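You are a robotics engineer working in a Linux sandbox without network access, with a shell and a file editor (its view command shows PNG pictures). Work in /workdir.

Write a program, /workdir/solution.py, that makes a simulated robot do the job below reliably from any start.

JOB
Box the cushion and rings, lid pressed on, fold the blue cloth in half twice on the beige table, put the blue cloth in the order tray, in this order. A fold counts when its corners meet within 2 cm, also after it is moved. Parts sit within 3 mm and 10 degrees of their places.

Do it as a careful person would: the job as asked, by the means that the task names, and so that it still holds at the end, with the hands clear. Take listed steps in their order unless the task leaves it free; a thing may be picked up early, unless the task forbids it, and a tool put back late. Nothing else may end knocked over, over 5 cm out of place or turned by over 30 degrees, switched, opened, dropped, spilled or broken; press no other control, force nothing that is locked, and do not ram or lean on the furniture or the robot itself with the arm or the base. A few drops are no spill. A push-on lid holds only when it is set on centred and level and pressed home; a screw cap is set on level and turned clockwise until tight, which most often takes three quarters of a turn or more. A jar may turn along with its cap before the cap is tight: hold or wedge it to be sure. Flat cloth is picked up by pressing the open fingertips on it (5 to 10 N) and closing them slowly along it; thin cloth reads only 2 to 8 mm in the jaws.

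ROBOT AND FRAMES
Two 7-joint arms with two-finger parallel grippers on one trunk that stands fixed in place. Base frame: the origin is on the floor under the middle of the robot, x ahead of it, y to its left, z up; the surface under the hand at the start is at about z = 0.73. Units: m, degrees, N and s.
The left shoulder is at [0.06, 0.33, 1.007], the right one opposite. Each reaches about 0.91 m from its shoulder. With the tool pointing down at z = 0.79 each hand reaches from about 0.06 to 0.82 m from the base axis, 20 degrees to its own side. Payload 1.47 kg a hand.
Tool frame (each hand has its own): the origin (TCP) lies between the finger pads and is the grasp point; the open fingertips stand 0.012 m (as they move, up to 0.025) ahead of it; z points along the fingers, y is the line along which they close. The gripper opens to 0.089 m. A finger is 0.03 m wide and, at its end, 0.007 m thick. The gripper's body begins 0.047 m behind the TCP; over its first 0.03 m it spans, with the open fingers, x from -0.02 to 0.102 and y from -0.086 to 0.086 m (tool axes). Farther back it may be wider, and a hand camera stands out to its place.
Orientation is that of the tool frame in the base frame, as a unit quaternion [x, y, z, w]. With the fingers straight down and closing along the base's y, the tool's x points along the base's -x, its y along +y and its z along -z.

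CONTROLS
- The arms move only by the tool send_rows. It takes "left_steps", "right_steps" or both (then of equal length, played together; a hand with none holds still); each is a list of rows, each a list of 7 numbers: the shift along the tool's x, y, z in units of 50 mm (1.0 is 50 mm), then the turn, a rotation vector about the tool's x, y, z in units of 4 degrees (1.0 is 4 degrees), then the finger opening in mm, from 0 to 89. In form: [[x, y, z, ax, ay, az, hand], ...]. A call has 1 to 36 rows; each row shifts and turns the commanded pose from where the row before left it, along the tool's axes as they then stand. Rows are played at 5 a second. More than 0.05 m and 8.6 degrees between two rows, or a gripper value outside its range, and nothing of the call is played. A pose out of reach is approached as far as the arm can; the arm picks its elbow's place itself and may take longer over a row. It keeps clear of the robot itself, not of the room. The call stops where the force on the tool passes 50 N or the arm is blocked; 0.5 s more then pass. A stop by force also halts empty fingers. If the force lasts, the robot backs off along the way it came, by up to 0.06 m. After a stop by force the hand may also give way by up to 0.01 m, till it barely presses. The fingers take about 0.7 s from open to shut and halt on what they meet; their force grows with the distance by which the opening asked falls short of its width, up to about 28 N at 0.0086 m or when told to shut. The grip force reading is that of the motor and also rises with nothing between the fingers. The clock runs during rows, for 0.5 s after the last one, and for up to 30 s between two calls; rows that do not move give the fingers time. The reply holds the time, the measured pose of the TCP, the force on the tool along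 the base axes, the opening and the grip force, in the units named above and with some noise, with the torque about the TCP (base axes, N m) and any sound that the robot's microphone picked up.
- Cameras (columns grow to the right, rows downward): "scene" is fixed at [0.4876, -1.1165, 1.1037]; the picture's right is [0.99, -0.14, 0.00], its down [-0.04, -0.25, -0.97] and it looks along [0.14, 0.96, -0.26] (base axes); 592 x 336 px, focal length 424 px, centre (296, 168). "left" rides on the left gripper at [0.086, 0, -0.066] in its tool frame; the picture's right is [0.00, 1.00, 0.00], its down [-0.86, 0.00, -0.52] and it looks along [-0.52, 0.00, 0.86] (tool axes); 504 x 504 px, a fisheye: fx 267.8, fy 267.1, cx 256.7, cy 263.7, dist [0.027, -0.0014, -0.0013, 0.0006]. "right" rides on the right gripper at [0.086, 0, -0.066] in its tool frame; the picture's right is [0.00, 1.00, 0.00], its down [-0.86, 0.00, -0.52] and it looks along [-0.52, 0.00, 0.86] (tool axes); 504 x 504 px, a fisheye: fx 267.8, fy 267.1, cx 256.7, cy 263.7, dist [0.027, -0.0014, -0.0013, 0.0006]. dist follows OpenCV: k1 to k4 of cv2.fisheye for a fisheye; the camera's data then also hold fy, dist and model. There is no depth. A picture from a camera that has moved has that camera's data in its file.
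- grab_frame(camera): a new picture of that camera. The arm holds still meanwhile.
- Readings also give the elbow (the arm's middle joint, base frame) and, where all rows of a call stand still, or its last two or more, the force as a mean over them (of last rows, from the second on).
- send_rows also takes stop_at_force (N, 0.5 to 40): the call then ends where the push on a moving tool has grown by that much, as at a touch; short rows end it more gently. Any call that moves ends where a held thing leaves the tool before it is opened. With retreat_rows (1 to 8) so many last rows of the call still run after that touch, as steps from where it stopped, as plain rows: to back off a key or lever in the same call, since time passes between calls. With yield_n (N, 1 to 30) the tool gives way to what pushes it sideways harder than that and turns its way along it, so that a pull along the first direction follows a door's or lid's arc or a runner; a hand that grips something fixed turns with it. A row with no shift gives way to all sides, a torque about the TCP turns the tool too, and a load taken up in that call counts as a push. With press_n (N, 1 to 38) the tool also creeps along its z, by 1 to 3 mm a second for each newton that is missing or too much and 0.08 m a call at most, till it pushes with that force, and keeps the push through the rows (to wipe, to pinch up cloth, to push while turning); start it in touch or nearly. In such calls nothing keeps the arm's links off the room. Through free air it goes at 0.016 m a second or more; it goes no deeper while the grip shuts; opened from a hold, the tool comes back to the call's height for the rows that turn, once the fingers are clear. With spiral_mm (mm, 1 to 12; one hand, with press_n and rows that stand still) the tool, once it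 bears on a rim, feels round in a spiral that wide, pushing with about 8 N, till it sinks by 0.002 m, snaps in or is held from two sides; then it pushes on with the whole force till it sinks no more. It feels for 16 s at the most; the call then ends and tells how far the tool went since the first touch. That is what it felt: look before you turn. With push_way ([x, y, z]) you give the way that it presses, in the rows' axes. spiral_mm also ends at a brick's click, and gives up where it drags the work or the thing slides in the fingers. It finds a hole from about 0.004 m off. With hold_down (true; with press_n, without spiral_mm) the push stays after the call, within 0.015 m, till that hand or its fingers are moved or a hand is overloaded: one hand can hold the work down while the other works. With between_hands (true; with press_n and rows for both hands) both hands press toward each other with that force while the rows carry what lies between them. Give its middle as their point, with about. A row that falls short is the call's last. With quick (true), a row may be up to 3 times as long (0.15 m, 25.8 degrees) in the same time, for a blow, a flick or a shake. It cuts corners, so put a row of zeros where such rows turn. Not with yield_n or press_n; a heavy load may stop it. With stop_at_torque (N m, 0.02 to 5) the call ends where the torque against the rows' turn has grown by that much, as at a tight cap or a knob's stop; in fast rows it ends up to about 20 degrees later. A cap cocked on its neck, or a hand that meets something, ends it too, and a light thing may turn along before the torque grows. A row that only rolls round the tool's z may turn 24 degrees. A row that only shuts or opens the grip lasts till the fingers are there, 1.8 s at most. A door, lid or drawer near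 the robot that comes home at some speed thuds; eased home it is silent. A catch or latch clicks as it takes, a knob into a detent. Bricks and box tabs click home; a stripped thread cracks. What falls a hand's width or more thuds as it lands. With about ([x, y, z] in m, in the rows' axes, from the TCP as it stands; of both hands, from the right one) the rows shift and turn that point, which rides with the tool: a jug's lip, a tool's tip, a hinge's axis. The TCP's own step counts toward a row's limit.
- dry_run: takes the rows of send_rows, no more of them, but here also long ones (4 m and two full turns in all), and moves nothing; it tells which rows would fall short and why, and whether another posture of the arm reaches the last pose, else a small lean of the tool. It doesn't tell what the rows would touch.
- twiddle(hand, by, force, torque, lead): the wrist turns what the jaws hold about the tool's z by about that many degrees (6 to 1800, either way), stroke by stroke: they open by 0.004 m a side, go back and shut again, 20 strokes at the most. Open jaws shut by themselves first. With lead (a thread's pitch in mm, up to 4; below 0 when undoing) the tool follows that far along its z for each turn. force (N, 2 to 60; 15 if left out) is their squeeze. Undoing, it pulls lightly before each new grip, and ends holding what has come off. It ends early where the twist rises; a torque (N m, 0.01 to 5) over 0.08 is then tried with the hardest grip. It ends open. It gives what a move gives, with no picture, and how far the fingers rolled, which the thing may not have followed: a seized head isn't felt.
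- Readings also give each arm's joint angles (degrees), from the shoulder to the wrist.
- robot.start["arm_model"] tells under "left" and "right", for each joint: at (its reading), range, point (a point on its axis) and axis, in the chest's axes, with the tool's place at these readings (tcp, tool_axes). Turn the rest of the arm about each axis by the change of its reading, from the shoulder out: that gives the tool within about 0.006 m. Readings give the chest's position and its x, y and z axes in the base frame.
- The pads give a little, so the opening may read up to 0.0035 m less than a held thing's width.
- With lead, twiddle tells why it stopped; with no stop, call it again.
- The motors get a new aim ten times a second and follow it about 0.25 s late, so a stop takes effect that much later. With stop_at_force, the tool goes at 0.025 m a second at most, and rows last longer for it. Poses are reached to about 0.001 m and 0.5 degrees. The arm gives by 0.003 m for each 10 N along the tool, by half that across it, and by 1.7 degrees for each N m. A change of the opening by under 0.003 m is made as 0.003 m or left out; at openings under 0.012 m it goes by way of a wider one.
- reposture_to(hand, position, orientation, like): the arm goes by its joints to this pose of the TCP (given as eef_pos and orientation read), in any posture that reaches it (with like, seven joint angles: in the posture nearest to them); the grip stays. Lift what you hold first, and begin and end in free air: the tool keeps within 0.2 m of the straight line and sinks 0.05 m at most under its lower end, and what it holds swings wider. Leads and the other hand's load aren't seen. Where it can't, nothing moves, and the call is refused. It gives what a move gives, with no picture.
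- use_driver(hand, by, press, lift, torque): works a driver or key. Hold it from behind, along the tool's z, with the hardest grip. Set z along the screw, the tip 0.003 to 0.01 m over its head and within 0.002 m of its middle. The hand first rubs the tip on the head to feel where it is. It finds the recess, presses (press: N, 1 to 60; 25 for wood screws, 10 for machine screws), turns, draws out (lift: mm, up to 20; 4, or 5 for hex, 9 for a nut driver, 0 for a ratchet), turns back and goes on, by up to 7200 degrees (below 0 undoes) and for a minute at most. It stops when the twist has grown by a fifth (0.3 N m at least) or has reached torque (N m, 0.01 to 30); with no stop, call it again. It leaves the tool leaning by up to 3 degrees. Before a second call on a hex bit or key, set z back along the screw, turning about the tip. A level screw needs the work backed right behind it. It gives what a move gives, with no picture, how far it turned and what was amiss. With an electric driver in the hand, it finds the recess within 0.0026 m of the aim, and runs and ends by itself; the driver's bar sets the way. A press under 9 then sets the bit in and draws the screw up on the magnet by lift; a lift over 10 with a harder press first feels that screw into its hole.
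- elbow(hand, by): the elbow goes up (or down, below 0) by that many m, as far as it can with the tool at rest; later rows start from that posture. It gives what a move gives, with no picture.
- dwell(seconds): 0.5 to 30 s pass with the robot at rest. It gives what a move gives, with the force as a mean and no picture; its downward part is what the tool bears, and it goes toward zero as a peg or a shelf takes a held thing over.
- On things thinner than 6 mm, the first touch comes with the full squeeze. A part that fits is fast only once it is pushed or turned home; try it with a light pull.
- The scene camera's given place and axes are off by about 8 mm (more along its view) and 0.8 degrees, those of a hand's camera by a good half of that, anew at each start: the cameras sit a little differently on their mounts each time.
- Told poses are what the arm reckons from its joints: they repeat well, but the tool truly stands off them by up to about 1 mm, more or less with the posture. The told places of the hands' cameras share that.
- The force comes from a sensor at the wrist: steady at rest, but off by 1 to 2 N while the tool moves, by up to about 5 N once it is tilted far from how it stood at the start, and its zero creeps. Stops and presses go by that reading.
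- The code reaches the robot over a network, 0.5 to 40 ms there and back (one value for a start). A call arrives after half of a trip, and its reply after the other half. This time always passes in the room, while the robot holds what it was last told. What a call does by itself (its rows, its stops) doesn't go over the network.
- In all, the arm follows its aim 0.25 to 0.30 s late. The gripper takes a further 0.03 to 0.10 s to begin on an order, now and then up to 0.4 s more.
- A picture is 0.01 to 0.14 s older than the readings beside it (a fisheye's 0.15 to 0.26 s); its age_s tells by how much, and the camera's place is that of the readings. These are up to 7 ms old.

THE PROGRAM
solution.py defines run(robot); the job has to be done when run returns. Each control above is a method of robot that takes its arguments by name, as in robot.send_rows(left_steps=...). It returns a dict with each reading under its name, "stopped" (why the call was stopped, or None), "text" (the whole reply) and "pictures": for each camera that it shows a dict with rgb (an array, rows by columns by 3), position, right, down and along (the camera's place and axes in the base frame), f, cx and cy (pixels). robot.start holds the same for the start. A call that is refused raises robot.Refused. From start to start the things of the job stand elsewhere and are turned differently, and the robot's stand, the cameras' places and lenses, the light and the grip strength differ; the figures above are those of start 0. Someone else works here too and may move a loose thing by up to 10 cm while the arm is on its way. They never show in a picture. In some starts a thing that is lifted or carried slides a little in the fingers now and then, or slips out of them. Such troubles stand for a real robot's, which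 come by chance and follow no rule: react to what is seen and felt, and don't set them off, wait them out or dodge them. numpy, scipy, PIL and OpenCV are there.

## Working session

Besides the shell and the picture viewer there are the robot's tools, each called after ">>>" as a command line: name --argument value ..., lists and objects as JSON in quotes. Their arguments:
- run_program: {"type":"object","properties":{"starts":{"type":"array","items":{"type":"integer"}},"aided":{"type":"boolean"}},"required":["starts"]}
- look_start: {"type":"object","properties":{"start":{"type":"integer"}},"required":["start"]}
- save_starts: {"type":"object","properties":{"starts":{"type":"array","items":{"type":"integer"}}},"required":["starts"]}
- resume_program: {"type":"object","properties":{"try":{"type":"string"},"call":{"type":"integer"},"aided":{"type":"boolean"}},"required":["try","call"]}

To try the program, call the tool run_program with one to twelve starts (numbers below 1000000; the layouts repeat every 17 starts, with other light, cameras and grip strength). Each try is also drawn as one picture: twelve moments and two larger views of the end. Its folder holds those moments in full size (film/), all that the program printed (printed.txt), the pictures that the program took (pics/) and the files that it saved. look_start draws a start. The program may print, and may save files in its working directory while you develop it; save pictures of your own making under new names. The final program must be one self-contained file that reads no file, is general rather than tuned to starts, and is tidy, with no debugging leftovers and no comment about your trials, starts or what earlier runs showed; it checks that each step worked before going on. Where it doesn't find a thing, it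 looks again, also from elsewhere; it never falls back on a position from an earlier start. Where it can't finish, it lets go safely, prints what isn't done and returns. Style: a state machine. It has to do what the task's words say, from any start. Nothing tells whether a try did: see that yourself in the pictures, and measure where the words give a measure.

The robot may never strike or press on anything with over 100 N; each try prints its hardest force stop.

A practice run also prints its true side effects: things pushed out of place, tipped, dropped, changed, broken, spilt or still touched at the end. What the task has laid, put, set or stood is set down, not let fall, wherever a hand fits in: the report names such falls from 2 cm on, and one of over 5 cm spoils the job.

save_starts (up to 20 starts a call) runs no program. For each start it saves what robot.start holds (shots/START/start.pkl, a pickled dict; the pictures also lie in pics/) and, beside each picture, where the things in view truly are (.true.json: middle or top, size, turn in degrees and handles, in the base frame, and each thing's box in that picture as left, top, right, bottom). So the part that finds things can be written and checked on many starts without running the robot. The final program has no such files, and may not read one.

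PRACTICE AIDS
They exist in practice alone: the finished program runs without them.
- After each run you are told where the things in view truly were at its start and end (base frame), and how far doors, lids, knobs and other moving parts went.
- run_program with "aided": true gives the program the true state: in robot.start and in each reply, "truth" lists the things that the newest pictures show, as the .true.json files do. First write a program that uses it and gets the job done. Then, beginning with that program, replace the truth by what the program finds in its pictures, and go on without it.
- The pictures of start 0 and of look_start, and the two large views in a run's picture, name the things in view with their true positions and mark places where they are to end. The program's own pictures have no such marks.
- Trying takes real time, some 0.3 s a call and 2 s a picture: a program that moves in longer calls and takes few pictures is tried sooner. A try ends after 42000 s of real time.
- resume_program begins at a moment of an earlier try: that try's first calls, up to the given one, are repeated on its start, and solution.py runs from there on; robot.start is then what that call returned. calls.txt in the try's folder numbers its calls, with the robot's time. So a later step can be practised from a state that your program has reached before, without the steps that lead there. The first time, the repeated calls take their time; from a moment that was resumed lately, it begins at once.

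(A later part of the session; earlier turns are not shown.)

View /workdir/v/a.png

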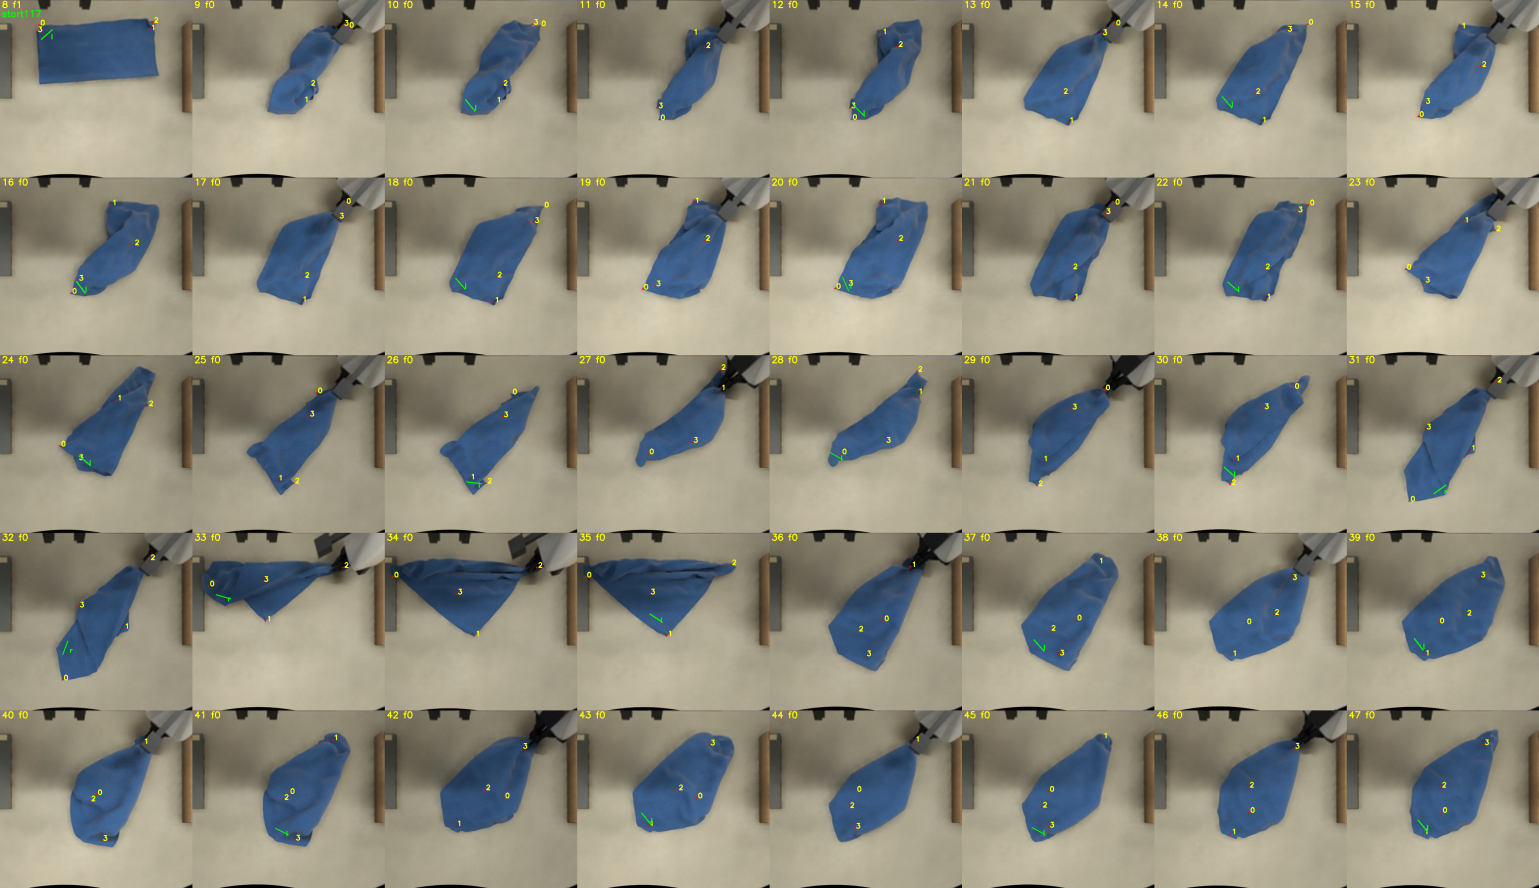

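```bash
cd /workdir; ls; wc dev/*.py; cat build.sh
```

```text
__pycache__
an1.py
an2.py
at.py
build.sh
ch.py
cl.py
close.py
cv.py
cw.py
dev
dl.py
dl2.py
dl3.py
dr.py
e.py
ed.py
enh.py
enh2.py
f1.py
f1b.py
f1c.py
f1d.py
f1e.py
f1f.py
f2.py
f3.py
fe.py
held.py
hs.py
lb.py
lb2.py
mc.py
mont.py
oc.py
opt.py
pics
rec.py
runs
seq.sh
sh2.sh
shots
show.sh
solution.py
st.py
start0
sum.py
sumlog.sh
sw.py
tops.py
tops2.py
tr.py
v
var.sh
    65    247   4895 dev/a1.py
    18     87   1495 dev/a2.py
    14     40    717 dev/a3.py
    16     81   1377 dev/a4.py
    15     44   1007 dev/a5.py
    15     80    975 dev/a6.py
   114    410   5612 dev/base0.py
   460   2753  24673 dev/boxing.py
    21     66   1175 dev/c1.py
     4      5     83 dev/c2.py
    29    123   1444 dev/c3.py
   146    708   6139 dev/camera.py
    40    197   1800 dev/cell.py
   101    638   5232 dev/clothvis.py
    10     57   1108 dev/ctx.py
    37    106   2159 dev/dbg.py
    24     47   1079 dev/e1.py
    20     28    907 dev/e2.py
    30     54   1810 dev/e3.py
    23     60   1340 dev/e4.py
    21     53   1267 dev/e5.py
    43    102   2422 dev/e6.py
   106    314   6368 dev/e7.py
   100    299   6213 dev/e7lib.py
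    16     34   1178 dev/e8.py
   688   4059  35339 dev/folding.py
   531   3035  26813 dev/folding_067.py
   409   2323  20304 dev/folding_old.py
   663   3884  33957 dev/folding_v10.py
   707   4159  36394 dev/folding_v11.py
   522   3032  26313 dev/folding_v3.py
   559   3222  28150 dev/folding_v4.py
   615   3625  31717 dev/folding_v5.py
   619   3613  31723 dev/folding_v6.py
   644   3827  33381 dev/folding_v7.py
   646   3846  33362 dev/folding_v8.py
   649   3866  33555 dev/folding_v9.py
    83    273   4641 dev/full.py
    49    118   2051 dev/full_old.py
    64    254   3087 dev/job.py
    20     54   1379 dev/m1.py
    20     53   1350 dev/m2.py
    25     75   1960 dev/m3.py
    26     75   1939 dev/m4.py
    27    115   1871 dev/m5.py
    30    101   2203 dev/m6.py
    19     67   1164 dev/mkctx.py
    31    107   2409 dev/mlib.py
   238   1011   9171 dev/motion.py
    19     84   1275 dev/n1.py
   180   1040   8841 dev/outline.py
    34    129   2527 dev/p1.py
     8     28    538 dev/p2.py
    27     84   1816 dev/p3.py
    15     53    866 dev/p4.py
    24     80   1812 dev/p5.py
    28     89   2255 dev/p6.py
    31     99   2335 dev/p7.py
   310   1802  14480 dev/parts.py
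    37    128   3361 dev/q1.py
    13     33    654 dev/q10.py
    17     51   1134 dev/q11.py
    11     23    355 dev/q12.py
    29    100   2666 dev/q13.py
    13     39    924 dev/q14.py
    23     84   1672 dev/q15.py
    27     99   1950 dev/q16.py
    17     40    809 dev/q17.py
    18     45    789 dev/q18.py
    11     24    537 dev/q19.py
    54    222   3806 dev/q2.py
    11     29    461 dev/q20.py
    16     38    547 dev/q21.py
    26     57   1204 dev/q22.py
    23    109   1603 dev/q23.py
    26     86   1998 dev/q24.py
    18     56    943 dev/q25.py
    19     64   1066 dev/q26.py
    10     33    530 dev/q27.py
    20     56   1021 dev/q28.py
    10     33    599 dev/q29.py
    54    264   4617 dev/q3.py
    18     53   1149 dev/q30.py
    21     49   1147 dev/q31.py
    23     93   1692 dev/q32.py
    17     56   1230 dev/q33.py
    12     43    732 dev/q34.py
     5     13    195 dev/q35.py
    14     45    653 dev/q36.py
    41    169   3103 dev/q4.py
    38    168   2625 dev/q5.py
    17     60   1272 dev/q6.py
    21    108   1770 dev/q7.py
    14     35    510 dev/q8.py
    23     98   1691 dev/q9.py
    18     55   1139 dev/qlib.py
    14     45    592 dev/r1.py
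    38    173   2385 dev/spy.py
   126    480   7454 dev/spyc.py
    15     90   1154 dev/t_all.py
    12     52    997 dev/t_bias.py
    10     44    567 dev/t_board.py
     7     25    518 dev/t_c13.py
    12     41    762 dev/t_c2.py
    16     52    904 dev/t_cal.py
    16     72    915 dev/t_cal2.py
    23     72   1243 dev/t_col.py
    41    144   2529 dev/t_fit.py
    24     75   1369 dev/t_flat.py
    13     56    966 dev/t_hull.py
     8     46    562 dev/t_j.py
    24     77   1235 dev/t_lay.py
    20     89   1190 dev/t_out.py
    13     76   1106 dev/t_pin.py
    10     44    668 dev/t_quad.py
    11     37    639 dev/t_r13.py
    13     52    812 dev/t_spot.py
     7     42    678 dev/t_tray.py
    17     68   1132 dev/t_turn.py
     1      1     11 dev/var.py
 11324  59626 605995 total
#!/bin/bash
cd /workdir/dev; cat motion.py camera.py parts.py outline.py cell.py boxing.py folding.py job.py "$@" > ../solution.py; python3 -m py_compile ../solution.py
```

```bash
cd /workdir; cat dev/folding.py
```

```text
# --------------------------------------------------------------------------
# Spreading, folding and delivering the cloth
# --------------------------------------------------------------------------

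def leaning(hand, tips, yaw, way, most, farthest):
    """The pose with the shut fingertips at a point, leaning one way only as far as the reach needs."""
    for degrees in range(0, most + 1, 2):
        pose = tilted(tips, yaw, way, degrees)
        if in_reach(hand, pose, farthest):
            return pose
    return None


def slanted(pose, way, degrees):
    """A pose turned about its shut fingertips, so that the fingers slant more towards a heading."""
    turned = Pose(pose.p, pose.yaw, pose.lean + np.radians(degrees) * np.cross(-UP, at(direction(way), 0)))
    return turned.shifted(tip_reach(0) * (pose.R - turned.R)[:, 2])


def tilted(tips, yaw, way, degrees):
    """The pose with the shut fingertips at a point and the fingers slanting towards a heading."""
    return slanted(Pose(tips + tip_reach(0) * UP, yaw), way, degrees)


def reaching(hand, tips, yaw):
    outward = heading(np.asarray(tips)[:2] - SHOULDER[hand])
    pose = leaning(hand, tips, yaw, outward, 70, 0.615)
    if pose is None:
        raise Trouble(f"the {hand} hand cannot reach its place")
    return pose


def pinching(hand, tips, yaw):
    """Like reaching, but with both fingertips at one height wherever that can be done."""
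    outward = heading(np.asarray(tips)[:2] - SHOULDER[hand])
    return leaning(hand, tips, yaw, nearest_angle(yaw, outward, 180), 20, 0.63) or reaching(hand, tips, yaw)


def spaced(poses):
    """The hands' poses, with the left hand leaning outward where the wrists would be too near each other."""
    if len(poses) == 1:
        return poses
    across = (poses["right"].p - poses["left"].p)[:2]
    return {**poses, "left": slanted(poses["left"], heading(across),
                                     np.interp(np.linalg.norm(across), [0.11, 0.17], [16, 0]))}


def cant(opening, thickness):
    """The slant at which one fingertip stands on cloth of this thickness and the other on the table."""
    return np.degrees(np.arcsin(thickness / (max(opening, 13) / 1000 + 0.007)))


def curve(*points):
    """A dozen points along the Bezier curve with these four control points."""
    u = np.linspace(0, 1, 13)[1:, None]
    return np.hstack([(1 - u) ** 3, 3 * u * (1 - u) ** 2, 3 * u ** 2 * (1 - u), u ** 3]) @ np.array(points)


class Grip:
    """A place where a hand pinches up a pleat, and the heading of that pleat into the cloth."""

    def __init__(self, xy, inward):
        self.xy, self.inward = np.asarray(xy, float), float(inward)

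    @classmethod
    def near(cls, point, inward, inset):
        return cls(point + inset * inward, heading(inward))


class Folding:
    """Both hands' work on the cloth."""

    CLEAR_Z = TABLE_Z + 0.11
    ASIDE = Pose((0.5, 0.37, 1.02), 180)
    SIDE = {"left": 1, "right": -1}
    LAYER = 0.0027
    PRESSED_LAYER = 0.0013
    PINNED = 0.038
    FLAP = 0.046
    SKIM = 0.005
    INSET = 0.028
    TRAY_TRACK = ((-0.185, 0.055), (-0.12, 0.088), (-0.06, 0.092), (0.01, 0.09), (0.055, 0.05), (0.085, 0.012))

    def __init__(self, cell):
        self.cell, self.rig = cell, cell.rig
        self.held = {}
        self.opening = 40
        self.lane = None
        self.outline = None
        self.tried = Counter()
        self.openings = self.folds = 0
        self.open_way = None
        self.calibrated = self.smoothed = self.held_far = False

    # ---- looking ----

    def tips(self, hand):
        pose = self.rig.pose(hand)
        return pose.p + tip_reach(0) * pose.R[:, 2]

    def go(self, paths, **options):
        for hand in paths:
            self.rig.lift_elbow(hand)
        if not self.rig.follow(paths, **options):
            raise Trouble(self.rig.reading["stopped"] or "a hand cannot reach its place")

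    def withdraw(self, goals, **options):
        """Takes empty hands up and over to these poses."""
        for _ in range(2):
            for hand in goals:
                self.cell.rise(hand)
                self.rig.unwind(hand)
                self.rig.lift_elbow(hand)
            if self.rig.follow({hand: [goal] for hand, goal in goals.items()}, **options):
                return
        raise Trouble("a hand cannot reach its place")

    def find_tray(self):
        """Finds the tray with the left hand's camera; gives the view that shows it."""
        places = [self.cell.tray.middle] if self.cell.tray else []
        for x, y in places + [(0.45, 0.36), (0.53, 0.40), (0.38, 0.28), (0.55, 0.22)]:
            self.withdraw({"left": reaching("left", (x - 0.02, y - 0.02, 1.01), 180), "right": Cell.PARK["right"]},
                          jaw=60, rest=2)
            view = self.cell.look("left")
            tray = spot_tray(view, Grid(view.p, 0.36, 0.0015))
            if tray:
                self.cell.tray = tray
                return view
        raise Trouble("the tray was not found")

    def observe(self):
        """The cloth's outline, from over the lane, or from over the tray if it lies there."""
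        over = self.lane + (0.16, 0)
        for shift in ((0, 0), (0.12, 0), (0, -0.18), (-0.05, 0.1)):
            if not self.held:
                self.withdraw({"left": self.ASIDE})
            self.withdraw({"right": reaching("right", at(over + (-0.02, -0.08) + shift, 1.0), 180)}, rest=2)
            outline = Outline(self.cell.look(), over)
            if not self.held and (not outline.found or self.cell.tray.distance(outline.centre) < 0):
                outline = Outline(self.find_tray(), self.cell.tray.middle)
            if outline.found:
                return outline
        raise Trouble("the cloth was not found")

    def sight(self, corners, z):
        """Takes each hand's camera over a corner, given as a guess and its outward heading, and finds it."""
        poses = {hand: reaching(hand, at(xy - 0.055 * direction(outward), TABLE_Z + 0.07),
                                nearest_angle(outward + 180, mid_yaw(hand, xy)))
                 for hand, (xy, outward) in corners.items()}
        self.withdraw(poses, jaw=20, rest=2)
        views = {hand: self.cell.look(hand) for hand in corners}
        found = {hand: close_corner(views[hand], *corners[hand], z) for hand in corners}
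        if any(xy is None for xy in found.values()):
            raise Trouble("a corner of the cloth does not show clearly")
        return found

    def calibrate(self, corner, outward):
        """Finds the left camera's mounting error by looking at a flat corner from all round."""
        views, sightings, z = [], [], TABLE_Z + 0.003
        for yaw, height in ((90, 0.07), (150, 0.13), (210, 0.07), (270, 0.07), (270, 0.13)):
            self.go({"left": [reaching("left", at(corner + 0.05 * direction(yaw), TABLE_Z + height), yaw)]}, jaw=20, rest=2)
            view = self.cell.look("left")
            found = close_corner(view, corner, outward, z)
            if found is not None:
                views.append(view)
                sightings.append(found)
        if len(views) < 4:
            raise Trouble("the left camera could not be calibrated")
        self.cell.mounts["left"], self.calibrated = mount_from_point(views, sightings, z), True

    # ---- handling ----

    def wrist_yaw(self, hand, grip, turn):
        """Of the two yaws that fit a grip, the one that leaves the wrist more room for a turn."""
        middle = mid_yaw(hand, grip.xy)
        yaws = [nearest_angle(grip.inward + side, middle) for side in (0, 180)]
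        return min(yaws, key=lambda yaw: max(abs(yaw - middle), abs(yaw + turn - middle)))

    def stroke(self, jaws, ways, force, thickness=0.0):
        """Takes the jaws through these openings with the fingertips pressed down.

        Where a hand has a way, one finger goes that way and the other stays, on cloth of this thickness.
        """
        rows = {}
        for hand, way in ways.items():
            start, first, poses = self.rig.pose(hand), self.rig.jaw[hand], []
            for jaw in jaws:
                pose = start.shifted((tip_reach(first / 1000) - tip_reach(jaw / 1000)) * start.R[:, 2])
                if way is not None:
                    pose = slanted(pose, way, cant(jaw, thickness) - cant(first, thickness))
                    pose = pose.shifted(abs(jaw - first) / 2000 * at(direction(way), 0))
                poses.append(pose)
            rows[hand] = [[*row[:6], jaw] for row, jaw in zip(self.rig.rows(hand, poses), jaws)]
        self.rig.send(rows, press_n=force)

    def touch(self, poses, force):
        """Lowers the fingertips to these poses, or till they touch, and presses."""
        for hand, pose in poses.items():
            sink = tip_reach(0) - tip_reach(self.rig.jaw[hand] / 1000)
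            self.rig.move(hand, pose.shifted(-sink * UP), step=0.012, stop_at_force=0.6 * force)
        self.rig.press(poses, force, 3)

    def pinch(self, places, yaws, opening, force, sweep=None, thickness=0.0):
        """Presses the open fingertips evenly down and draws them together, or sweeps one towards the other."""
        rig, self.opening = self.rig, opening
        above = spaced({hand: reaching(hand, at(xy, self.CLEAR_Z), yaws[hand]) for hand, xy in places.items()})
        down = spaced({hand: slanted(pinching(hand, at(xy, TABLE_Z + 0.001), yaws[hand]), sweep or 0,
                                     cant(opening, thickness)) for hand, xy in places.items()})
        self.go({hand: [above[hand], down[hand].shifted(0.03 * UP)] for hand in places}, jaw=opening)
        self.touch(down, force)
        if sweep is None:
            rig.press(places, force, 4, yield_n=1)
        self.stroke([*np.linspace(opening, 13, round((opening - 13) / 4) + 1)[1:], 0, 0],
                    dict.fromkeys(places, sweep), force, thickness)
        self.held.update(dict.fromkeys(places, 0.0))
        self.go({hand: [rig.pose(hand).shifted(0.015 * UP)] for hand in places}, step=0.008, rest=1)

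    def take_edge(self, points, way, layers):
        """Pins the cloth a flap's width inside these points of an edge, and pushes the flap up against the pin."""
        flap, yaws = self.PINNED, self.square_yaws(dict.fromkeys(points, way))
        opening = flap + 0.01
        self.pinch({hand: xy + (flap - opening / 2) * direction(way) for hand, xy in points.items()},
                   yaws, 1000 * opening, 12, way, layers * self.PRESSED_LAYER)
        self.check_holds()

    def level(self, xy):
        """Whether both fingertips find one surface here, clear of the board's edge and the tray's rim."""
        return abs(self.cell.tray.distance(xy)) > 0.035 and abs(self.cell.board.distance(xy)) > 0.028

    def take_pleats(self, grips, turns, opening=40):
        yaws = {hand: self.wrist_yaw(hand, grip, turns[hand]) for hand, grip in grips.items()}
        self.pinch({hand: grip.xy for hand, grip in grips.items()}, yaws, opening, 10)
        self.held.update({hand: yaws[hand] - grip.inward for hand, grip in grips.items()})
        self.check_holds()

    def check_holds(self):
        if not all(self.rig.width(hand) > 0.0015 for hand in self.held):
            raise Trouble("the cloth is not between the fingers")

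    def let_go(self, hands):
        """Lowers the pleats to the table and strokes them open."""
        rig = self.rig
        for hand in hands:
            rig.move(hand, rig.pose(hand).shifted((TABLE_Z - 0.004 - self.tips(hand)[2]) * UP),
                     step=0.005, stop_at_force=2.5)
            rig.move(hand, rig.pose(hand).shifted(0.002 * UP))
        rig.set_jaws(hands, 13)
        self.stroke(np.linspace(13, min(self.opening + 12, 70), 8)[1:], dict.fromkeys(hands), 5)
        for hand in hands:
            del self.held[hand]
        self.lift_off(hands)

    def yaws_for(self, inwards):
        """The yaws at which the held pleats point these ways, as far as the wrists turn."""
        yaws = {}
        for hand, inward in inwards.items():
            now, middle = self.rig.pose(hand).yaw, mid_yaw(hand, self.lane + (0.2, 0))
            yaws[hand] = np.clip(nearest_angle(inward + self.held[hand], now), middle - 150, middle + 150)
        return yaws

    def stance(self, middle, z, span, across, yaws):
        """Both hands' poses at the ends of a level line, or the one hand's at its middle."""
        return {hand: reaching(hand, at(middle + self.SIDE[hand] * span / 2 * direction(across), z), yaw)
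                for hand, yaw in yaws.items()}

    def play(self, stances, **options):
        self.go({hand: [spaced(stance)[hand] for stance in stances] for hand in stances[0]}, **options)

    def hang(self, middle, length, yaws):
        """Lifts the cloth clear of the table and takes it to a place; gives the hands' span."""
        tips = [self.tips(hand)[:2] for hand in sorted(yaws)]
        start, line = np.mean(tips, axis=0), tips[0] - tips[-1]
        span, across = np.linalg.norm(line), nearest_angle(heading(line), 90)
        now = {hand: self.rig.pose(hand).yaw for hand in yaws}
        self.play([self.stance(start + share * (middle - start),
                               TABLE_Z + np.interp(share, [0, 0.5], [0.4 * length, length + 0.045]),
                               span, across + share * (90 - across),
                               {hand: now[hand] + share * (yaws[hand] - now[hand]) for hand in yaws})
                   for share in np.linspace(0, 1, 7)], step=0.035, rest=3)
        self.check_holds()
        return span

    def stretch(self, middle, span, yaws):
        """Draws the hands apart till the cloth between them is taut; gives their span."""
        z = self.tips("left")[2]

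        def tension():
            return (self.rig.force("right") - self.rig.force("left"))[1] / 2

        for _ in range(12):
            before, span = tension(), span + 0.01
            self.play([self.stance(middle, z, span, 90, yaws)], rest=3)
            self.check_holds()
            if tension() > before + 0.4:
                break
        return span - 0.005

    def lay(self, end, way, length, inwards):
        """Hangs the cloth up over the lane and trails it down, the hands moving one way to an end."""
        yaws, ahead, run = self.yaws_for(inwards), direction(way), length + 0.09
        self.smoothed = False
        over = np.maximum(end - run * ahead, (self.lane[0] + 0.1, -1))
        span = self.hang(over, length, yaws)
        if len(yaws) == 2:
            span = self.stretch(over, span, yaws)
        track = ((run, length + 0.045), (run, length + 0.015), (run - 0.07, length - 0.025), (0.025, 0.018), (0, 0.014))
        self.play([self.stance(end - to_go * ahead, TABLE_Z + height, span, 90, yaws) for to_go, height in track],
                  step=0.028)
        self.check_holds()

    def faces_out(self, grips):
        """Whether the cloth, held by these corners, has to be trailed away from the robot."""
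        left = grips["left"].xy if "left" in grips else self.tips("left")[:2]
< truncated lines 316-420 >
...tline.farthest(held), self.neighbour(outline, held)
        self.openings += 1
        if self.openings > 3 or np.linalg.norm(tail - held) < 0.335 - 0.02 * (self.openings > 1):
            self.open_way = max(heading(tail - held), -35)
            self.let_go(["left"])
            return "size up"
        if grip:
            self.spread({"right": grip})
            return "size up"
        ring = outline.rim[np.abs(np.linalg.norm(outline.rim - tail, axis=1) - 0.095) < 0.002]
        grips = (Grip.near(point, outline.inward(point, 0.03), 0.02) for point in ring)
        grip = max(grips, key=lambda grip: np.linalg.norm(grip.xy - held) + self.level(grip.xy))
        turn = nearest_angle(90 - heading(held - grip.xy), 0)
        self.take_pleats({"right": grip}, {"right": turn})
        self.lay(self.lane + (0.02, -0.03), 180, 0.24, {"left": -75, "right": grip.inward + turn})
        self.let_go(["right"])
        return "open"

    def free_right_hand(self):
        """After a miss of the right hand alone, the left one keeps its corner."""
        if self.rig.width("left") < 0.0015 or self.tips("left")[2] > TABLE_Z + 0.03:
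            self.free_hands()
        elif "right" in self.held:
            self.let_go(["right"])

    def hem_grips(self):
        """The ways in which both hands can take the ends of a side that lies straight."""
        choices = [{hand: Grip.near(*end, 0.028) for hand, end in zip(hands, hem)}
                   for hem in self.outline.hems() for hands in (("right", "left"), ("left", "right"))]
        return [grips for grips in choices if all(self.level(grip.xy) for grip in grips.values())]

    def turn_out(self):
        """Spreads the cloth anew by the two corners of a side that lies straight."""
        def awkward(grips):
            """Grows with the hands' lean, with a cloth laid away from the robot, and with crossed arms."""
            leans = [np.linalg.norm(pinching(hand, at(grip.xy, TABLE_Z), grip.inward).lean) for hand, grip in grips.items()]
            return sum(leans) + 0.15 * self.faces_out(grips) + 5 * max(0, grips["right"].xy[1] - grips["left"].xy[1])

        self.spread(min(self.hem_grips(), key=awkward))
        return "size up"

    def square_yaws(self, ways):
        """Yaws at which the jaws close along these headings, with the cameras clear of each other."""
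        def handy(hand):
            now = self.rig.pose(hand)
            return np.clip(now.yaw, mid_yaw(hand, now.p) - 60, mid_yaw(hand, now.p) + 60)

        return {hand: nearest_angle(way + 90, 180 + 45 * self.SIDE[hand] if len(ways) == 2 else handy(hand), 180)
                for hand, way in ways.items()}

    def lift_off(self, hands):
        """Raises the fingers from the cloth, moving the jaws to shed a hem that clings to a tip."""
        rig = self.rig
        starts = {hand: rig.pose(hand) for hand in hands}
        rig.follow({hand: [start.shifted(0.025 * UP)] for hand, start in starts.items()}, step=0.013)
        rig.send({hand: [[0, 0, 0, 0, 0, 0, max(13, abs(rig.jaw[hand] - 40))]] * 3 for hand in hands})
        self.go({hand: [start.shifted(0.05 * UP)] for hand, start in starts.items()})

    def iron(self, ends, ways, gap):
        """Pins the cloth with one finger while the other, a gap higher, skims its top layer out to an edge."""
        rig, yaws = self.rig, self.square_yaws(ways)
        down = spaced({hand: tilted(at(end - 0.073 * direction(ways[hand]), TABLE_Z + 0.001),
                                    yaws[hand], ways[hand], cant(22, gap)) for hand, end in ends.items()})
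        self.go({hand: [rig.pose(hand).at_height(pose.p[2] + 0.05), pose.shifted(0.05 * UP)]
                 for hand, pose in down.items()}, jaw=22, step=0.03)
        self.touch(down, 5)
        self.stroke(np.linspace(22, 89, 10)[1:], ways, 5, gap)
        self.lift_off(ends)

    def iron_corners(self, corners, gap):
        """Strokes corners out, each given as its place and its outward heading."""
        ends, ways = ({hand: corner[k] for hand, corner in corners.items()} for k in (0, 1))
        yaws = self.square_yaws(ways)
        self.withdraw({hand: reaching(hand, at(ends[hand] - 0.04 * direction(ways[hand]), self.CLEAR_Z), yaws[hand])
                       for hand in corners}, jaw=22)
        self.iron(ends, ways, gap)

    def slide(self, start, yaw, turn, goal):
        """Presses the left hand's open fingers on the cloth, and so turns and slides it on the table."""
        def pose(xy, share):
            return pinching("left", at(xy, TABLE_Z + 0.001), yaw + share * turn)

        self.withdraw({"left": reaching("left", at(start, self.CLEAR_Z), yaw), "right": Cell.PARK["right"]}, jaw=89)
        self.go({"left": [pose(start, 0).shifted(0.02 * UP)]})
        self.touch({"left": pose(start, 0)}, 8)
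        pressed = self.rig.pose("left").p[2] - pose(start, 0).p[2]
        path = [pose((goal[0], start[1]), 0.7), pose(goal, 1)]
        self.go({"left": [step.shifted(pressed * UP) for step in path]}, step=0.01, turn=4, rest=1, press_n=8)
        self.lift_off(["left"])

    def drop(self):
        """Opens the jaws and rises, for pleats that are held just over the table."""
        rig, hands = self.rig, list(self.held)
        rig.set_jaws(hands, 13)
        rig.set_jaws(hands, 36, 3)
        self.held.clear()
        self.go({hand: [rig.pose(hand).shifted(0.045 * UP)] for hand in hands}, step=0.02)

    def tip_flap(self, way):
        """Opens the jaws on a flap that stands in them, pushes it over one way and strokes it flat."""
        rig, ahead = self.rig, direction(way)
        ends = {hand: self.tips(hand)[:2] + self.FLAP * ahead for hand in self.held}
        rig.set_jaws(ends, 13)
        self.held.clear()
        self.go({hand: [rig.pose(hand).shifted(at(along * ahead, up)) for along, up in ((0.045, 0), (0.06, 0.03))]
                 for hand in ends}, jaw=26, step=0.008)
        self.iron(ends, dict.fromkeys(ends, way), self.SKIM)

    def check_layers(self, hand, way):
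        """Makes sure that no layer lies on the table behind the edge that this hand has lifted."""
        along = np.outer(np.linspace(-0.03, 0.04, 15), direction(self.rig.pose(hand).yaw))
        points = np.insert(self.tips(hand)[:2] - 0.026 * direction(way) + along, 2, TABLE_Z + 0.004, axis=1)
        view = self.cell.look(hand)
        if view.sample(cloth_pixels(view), view.project(points[None])).mean() > 0.25:
            raise Trouble("a layer stayed behind")

    def put_back(self, edge, way):
        """Lays an edge down where it was taken from, and strokes it flat."""
        self.go({hand: [self.rig.pose(hand).shifted(at(xy + self.FLAP * direction(way), TABLE_Z + 0.018) - self.tips(hand))]
                 for hand, xy in edge.items()}, step=0.015)
        self.tip_flap(way + 180)

    def fold(self, starts, ends, layers, allowance):
        """Takes an edge beside these corners, carries it over on to the opposite corners and strokes it flat.

        It is laid an allowance off them, for the way that the layers shift in the later steps.
        Gives the places of the doubled corners.
        """
        way, z = heading(sum(ends[hand] - starts[hand] for hand in starts)), TABLE_Z + layers * self.LAYER
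        ahead, inward = direction(way), {hand: direction(way + 90 * self.SIDE[hand]) for hand in starts}
        edge = {hand: xy + self.INSET * inward[hand] for hand, xy in starts.items()}
        yaws = self.square_yaws(dict.fromkeys(starts, way))

        def stance(hand, share, height):
            goal = ends[hand] + allowance + self.INSET * inward[hand]
            tips = at(edge[hand] + share * (goal - edge[hand]) + (1 - 2 * share) * self.FLAP * ahead, TABLE_Z + height)
            return slanted(reaching(hand, tips, yaws[hand]), way + 180, share * 12)

        def carry(*track):
            self.play([{hand: stance(hand, *point) for hand in starts} for point in track], step=0.018, rest=2)
            self.check_holds()

        try:
            self.take_edge(edge, way, layers)
            carry((0.12, 0.05), (0.3, 0.09))
            self.check_layers("right", way)
        except Trouble:
            if self.held:
                self.put_back(edge, way)
            raise
        for track in (((0.5, 0.112), (0.72, 0.093)), ((0.88, 0.056), (0.97, 0.032)), ((0.93, 0.07), (0.97, 0.032))):
            carry(*track)
            seen = {hand: close_corner(self.cell.look(hand), ends[hand], way - 45 * self.SIDE[hand], z)
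                    for hand in starts}
            shifts = {hand: xy - ends[hand] for hand, xy in seen.items() if xy is not None}
            ends.update({hand: seen[hand] for hand in shifts})
            if track[-1][0] > 0.9 and all(shift @ ahead < 0.004 for shift in shifts.values()):
                break
        carry((1, z - TABLE_Z + 0.012))
        self.tip_flap(way)
        return ends

    def smooth(self):
        """Strokes all four corners out; a blunt one from behind the tip of the ear that may lie on top of it."""
        quad, self.smoothed = Quad(self.outline), True
        for pair in ({"left": quad.corner(2), "right": quad.corner(1)}, {"left": quad.corner(3), "right": quad.corner(0)}):
            for hand, (xy, outward) in pair.items():
                shortfalls = np.arange(2 * self.outline.distance(xy) - 0.032, 0.004, -0.05)
                if len(shortfalls):
                    self.withdraw(Cell.PARK)
                for short in shortfalls:
                    self.iron_corners({hand: (xy - short * direction(outward), outward)}, 0.002)
            self.iron_corners(pair, 0.002)
        return "size up"

    def turn_over(self):
        """Turns the cloth over by the edge that was held last, so that what is tucked under comes to lie on top."""
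        quad = Quad(self.outline)
        left, right = quad.corners[[2, 1] if self.held_far else [3, 0]]
        way, end = (180, 0.055) if self.held_far else (0, 0.275)
        points = {}
        for hand, corner, other in (("left", left, right), ("right", right, left)):
            points[hand] = corner + (self.INSET + 1.4 * self.outline.distance(corner)) * unit(other - corner)
        self.take_edge(points, nearest_angle(heading(left - right) + 90, way, 180), 1)
        self.lay(self.lane + (end, 0), way, 0.26, {"left": 270, "right": 90})
        self.held_far = not self.held_far
        self.tip_flap(way)
        return "size up"

    def first_fold(self):
        """Folds the far half of the cloth on to the near half."""
        quad, z = Quad(self.outline), TABLE_Z + 0.003
        if not self.calibrated:
            self.calibrate(*quad.corner(2))
        starts = self.sight({"left": quad.corner(2), "right": quad.corner(1)}, z)
        ends = self.fold(starts, {"left": quad.corners[3], "right": quad.corners[0]}, 1, (-0.001, 0.0))
        self.iron_corners({"left": (ends["left"], 120), "right": (ends["right"], 240)}, 0.004)
        self.folds, self.open_way = 1, 225
        return "size up"

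    def turn_strip(self):
        """Turns the strip to point away from the robot, with its open side to the right."""
        quad = Quad(self.outline)
        along = heading(quad.middles[2] - quad.middles[0])
        goal = self.lane + (0.16, np.clip(-self.lane[1], -0.05, 0.05))
        self.slide(quad.corners.mean(0), along + 90, 180 - along, goal)
        return "size up"

    def second_fold(self):
        """Folds the far half of the strip on to the near half."""
        quad, z = Quad(self.outline), TABLE_Z + 0.006
        end, start = (self.sight({"right": quad.corner(k)}, z)["right"] for k in (0, 1))
        self.withdraw({hand: reaching(hand, at(quad.middles[1] + (0, 0.1 * side), self.CLEAR_Z), 180 + 90 * side)
                       for hand, side in self.SIDE.items()})
        ends = self.fold({"left": quad.corners[2], "right": start}, {"left": quad.corners[3], "right": end},
                         2, (-0.005, -0.003))
        self.withdraw({"left": self.ASIDE})
        self.iron_corners({"right": (ends["right"], 225)}, 0.004)
        self.folds = 2
        return "size up"

    def deliver(self):
        """Squeezes the corner where the creases meet, and draws the cloth low over a corner of the tray."""
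        corner, outward = Quad(self.outline).corner(2)
        self.find_tray()
        tray = self.cell.tray
        ahead = direction(nearest_angle(tray.yaw + 45, 110, 90))
        place, gate = corner - 0.027 * direction(outward), tray.middle - 0.22 * ahead
        self.pinch({"left": place}, {"left": outward}, 89, 4)
        self.check_holds()
        track = [at(xy, TABLE_Z + 0.015)
                 for xy in curve(place, place + 0.07 * direction(outward), gate - 0.07 * ahead, gate)]
        track += [at(tray.middle + along * ahead, TABLE_Z + height) for along, height in self.TRAY_TRACK]
        path, tail = [], place - 0.1 * direction(outward)
        for tips in track:
            tail = tips[:2] + 0.1 * unit(tail - tips[:2])
            path.append(reaching("left", tips, heading(tips[:2] - tail)))
        self.go({"left": path}, step=0.018, rest=1)
        self.check_holds()
        self.drop()
        self.open_way = heading(-ahead)
        return "inspect"

    def inspect(self):
        self.outline = Outline(self.find_tray(), self.cell.tray.middle)
        if not self.outline.found or self.cell.tray.distance(self.outline.rim).max() > -0.002 or self.outline.cover > 0.33:
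            self.folds = 0
            raise Trouble("the cloth does not lie folded in the tray")
        return "done"

    def overlook(self, corners, z):
        """Takes each hand's camera right over a corner of the folded cloth, and finds the outermost layers' corner."""
        yaws = {hand: nearest_angle(outward + 180, mid_yaw(hand, xy)) for hand, (xy, outward) in corners.items()}
        self.withdraw({hand: reaching(hand, at(xy - 0.066 * direction(outward), TABLE_Z + 0.08), yaws[hand])
                       for hand, (xy, outward) in corners.items()}, jaw=20, rest=2)
        found = {hand: outer_corner(self.cell.look(hand), *corners[hand], z) for hand in corners}
        if any(xy is None for xy in found.values()):
            raise Trouble("a corner of the cloth does not show clearly")
        return found

    def feel(self, lines, z):
        """Presses the shut fingertips down just outside lines, each a point and an outward heading; gives their heights."""
        yaws = self.square_yaws({hand: way for hand, (_, way) in lines.items()})
        down = {hand: reaching(hand, at(xy + 0.007 * direction(way), z + 0.006), yaws[hand])
                for hand, (xy, way) in lines.items()}
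        self.go({hand: [self.rig.pose(hand).at_height(pose.p[2] + 0.022), pose.shifted(0.022 * UP), pose]
                 for hand, pose in down.items()}, jaw=0, step=0.022)
        self.rig.press(lines, 5, 8)
        return {hand: self.tips(hand)[2] for hand in lines}
```

```bash
cd /workdir; cat dev/job.py; echo ------; cat dev/full.py
```

```text
# --------------------------------------------------------------------------
# The state machine
# --------------------------------------------------------------------------

class State:
    """A step, how often it may be begun, and what frees the hands and follows when it fails."""

    def __init__(self, step, tries, recover, after_trouble=None):
        self.step, self.tries, self.recover, self.after_trouble = step, tries, recover, after_trouble


class Job:
    def __init__(self, robot):
        self.robot, self.cell = robot, Cell(robot)
        self.boxing, self.folding = boxing, folding = Boxing(self.cell), Folding(self.cell)
        self.states = {
            "survey": State(boxing.survey, 3, boxing.free_hand),
            "set box": State(boxing.set_box, 8, boxing.free_hand),
            "calibrate": State(boxing.calibrate, 4, boxing.free_hand),
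            "cushion": State(boxing.put_cushion, 8, boxing.free_hand),
            "ring": State(boxing.put_ring, 18, boxing.free_hand),
            "lid": State(boxing.put_lid, 8, boxing.free_hand),
            "press": State(boxing.press_lid, 6, boxing.free_hand),
            "lane": State(folding.find_lane, 3, folding.free_hands),
            "size up": State(folding.size_up, 150, folding.free_hands),
            "draw out": State(folding.draw_out, 30, folding.free_hands, "size up"),
            "fetch": State(folding.fetch, 5, folding.free_hands, "size up"),
            "open": State(folding.open_out, 120, folding.free_right_hand),
            "turn out": State(folding.turn_out, 14, folding.free_hands, "size up"),
            "smooth": State(folding.smooth, 14, folding.free_hands, "size up"),
            "turn over": State(folding.turn_over, 14, folding.free_hands, "size up"),
            "first fold": State(folding.first_fold, 14, folding.free_hands, "size up"),
            "turn strip": State(folding.turn_strip, 14, folding.free_hands, "size up"),
            "second fold": State(folding.second_fold, 14, folding.free_hands, "size up"),
            "deliver": State(folding.deliver, 14, folding.free_hands, "size up"),
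            "inspect": State(folding.inspect, 8, folding.free_hands, "size up"),
        }

    def attempt(self, step):
        """Runs a step; gives what it returns, or None if it failed."""
        try:
            return step()
        except (Trouble, self.robot.Refused) as trouble:
            print(f"  trouble: {trouble}")
            return None

    def run(self, name="survey"):
        while name != "done" and self.states[name].tries:
            state = self.states[name]
            state.tries -= 1
            print(name)
            following = self.attempt(state.step)
            if following is None:
                self.attempt(state.recover)
            name = following or state.after_trouble or name
        self.attempt(self.folding.free_hands)
        self.attempt(lambda: self.folding.withdraw(Cell.PARK))
        print("done" if name == "done" else f"not done: the step '{name}' and all that follows it")


def run(robot):
    Job(robot).run()
------
def capped(job,minutes):
    def wrap(st):
        f=st.step
        def g():
            if time.time()-T0>60*minutes:
                for s in job.states.values(): s.tries=0
                raise Trouble('time cap')
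            return f()
        st.step=g
    for st in job.states.values(): wrap(st)
FEEL=[]
def overl(F,ks,z,tag):
    LAST['quiet']=True; LAST['state']=tag+'0'; look=F.cell.look
    def lk(h):
        v=look(h); close_corner(v,*ks[h],z); return v
    F.cell.look=lk
    try: return F.overlook(ks,z)
    finally: del F.cell.look; LAST['state']=''; LAST['quiet']=False
def low(F,h,k,tag,d=0.075,z=0.09,tilt=25):
    xy,out=k; LAST['quiet']=True; LAST['state']=tag+'3'
    try:
        p=tilted(np.zeros(3),nearest_angle(out+180,mid_yaw(h,xy)),out+180,tilt); p=Pose(at(xy+d*direction(out),TABLE_Z+z)-p.R@(0.086,0,-0.066),p.yaw,p.lean)
        F.go({h:[p]},rest=2,jaw=40); close_corner(F.cell.look(h),xy,out,TABLE_Z+0.006)
    except Trouble as e: print('shot',e)
    LAST['state']=''; LAST['quiet']=False
def stairs(F,ks,z,tag,plan,first=True):
    xy=overl(F,ks,z,tag); out={h:ks[h][1] for h in ks}; t0=F.rig.reading['time']
    if len(ks)==1 and first:
        for h in ks: low(F,h,(xy[h],out[h]),tag)
    sg={h:F.SIDE[h] if len(ks)==2 else 1 for h in ks}; ref=None
    for d,ts in plan:
        Z=[F.feel({h:(xy[h]-t/1000*direction(out[h]+d*sg[h])-(0.02*direction(out[h]-d*sg[h]) if d else 0),out[h]+d*sg[h]) for h in ks},z) for t in ts]
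        ref=ref or Z[0]; C=truth(F.rig)
        for h in ks:
            c=C[np.linalg.norm(C[:,:2]-xy[h],axis=1)<0.13]; c=c[np.argsort(c[:,2])]; A=np.array([direction(out[h]-45*sg[h]),direction(out[h]+45*sg[h])])
            FEEL.append(dict(tag=tag,t=t0,h=h,d=d,ts=ts,z=[q[h]-ref[h] for q in Z],ref=ref[h],D=(xy[h]-c[:,:2])@A.T,C=c))
            print(f'       stairs {tag} {h[0]} {d} ref {(ref[h]-TABLE_Z)*1000:.1f}',*[f'{t}:{(q[h]-ref[h])*1000:.1f}' for t,q in zip(ts,Z)],'true',mm((xy[h]-c[:,:2])@direction(out[h]+d*sg[h])))
    pickle.dump(FEEL,open('feel.pkl','wb')); F.go({h:[F.rig.pose(h).shifted(0.03*UP)] for h in ks})
    return xy
def nudge(F,h,edge,outward,by,force=3,thick=0.0035):
    rig=F.rig; span=by+20; xy=edge+(0.001-span/2000)*direction(outward); yaw=F.square_yaws({'left':outward,'right':outward})[h]
    down=slanted(pinching(h,at(xy,TABLE_Z+0.001),yaw),outward+180,cant(span,thick))
    F.go({h:[down.shifted(0.035*UP)]},jaw=span,rest=2); F.touch({h:down},force); rig.press([h],force,4,yield_n=1)
    F.stroke(np.linspace(span,span-by,round(by/4)+1)[1:],{h:outward},force,-thick)
    F.go({h:[rig.pose(h).shifted(0.04*UP)]},step=0.013)
def strip_offsets(F):
    C=truth(F.rig); return {h:(C[b]-C[a]) for h,(a,b) in zip(('right','left'),LAST['pairs'])}
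def extras(job):
    F=job.folding; su=job.states['size up'].step; ins=job.states['inspect'].step
    def size_up():
        n=su(); Q=Quad(F.outline)
        if n=='turn strip' and F.tried[n]==1:
            ks={'left':Q.corner(3),'right':Q.corner(0)}; z=TABLE_Z+0.004
            xy=stairs(F,ks,z,'strip',[(45,(-4,9,14,19,40))])
            for rep in range(2):
                O=strip_offsets(F); print('       STRIP',*[mm(o) for o in O.values()])
                todo=[h for h in O if 0.007<O[h][0]<0.045]
                for h in todo:
                    s=F.SIDE[h]; nudge(F,h,xy[h]-0.025*direction(ks[h][1]-45*s),ks[h][1]+45*s,abs(O[h][0])*1000+6)
                if not todo: break
                xy=overl(F,ks,z,'strip')
            O=strip_offsets(F); print('       STRIPEND',*[mm(o) for o in O.values()])
            if max(np.linalg.norm(o[:2]) for o in O.values())>0.02: F.tried[n]=9; raise Trouble('BAD STRIP')
        if n=='deliver' and F.tried[n]==1:
            stairs(F,{'right':Q.corner(0)},TABLE_Z+0.005,'square',[(-45,(-4,14,19)),(45,(14,19)),(0,(40,20,16))])
        return n
    def inspect():
        try: r=ins()
        finally:
            if F.outline.found:
                Q=Quad(F.outline); k=Q.corner(np.argmax(Q.corners@direction(F.open_way)))
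                if F.cell.tray.distance(k[0])<-0.018:
                    stairs(F,{'left':k},TABLE_Z+0.009,'tray',[(0,(0,16,20,40)),(-45,(14,19)),(45,(14,19))]); LAST['state']='deliver'; rec(F.rig,'felt'); LAST['state']=''
                    overl(F,{'left':k},TABLE_Z+0.009,'felt'); low(F,'left',k,'felt')
        if time.time()-T0<60*(CAP-12): F.folds=0; raise Trouble('AGAIN')
        return r
    job.states['size up'].step=size_up; job.states['inspect'].step=inspect
CAP=100
def run(robot):
    sys.stdout=open('log.txt','w',1)
    job=Job(robot); extras(job); capped(job,CAP)
    try: job.run()
    finally: finish()
```

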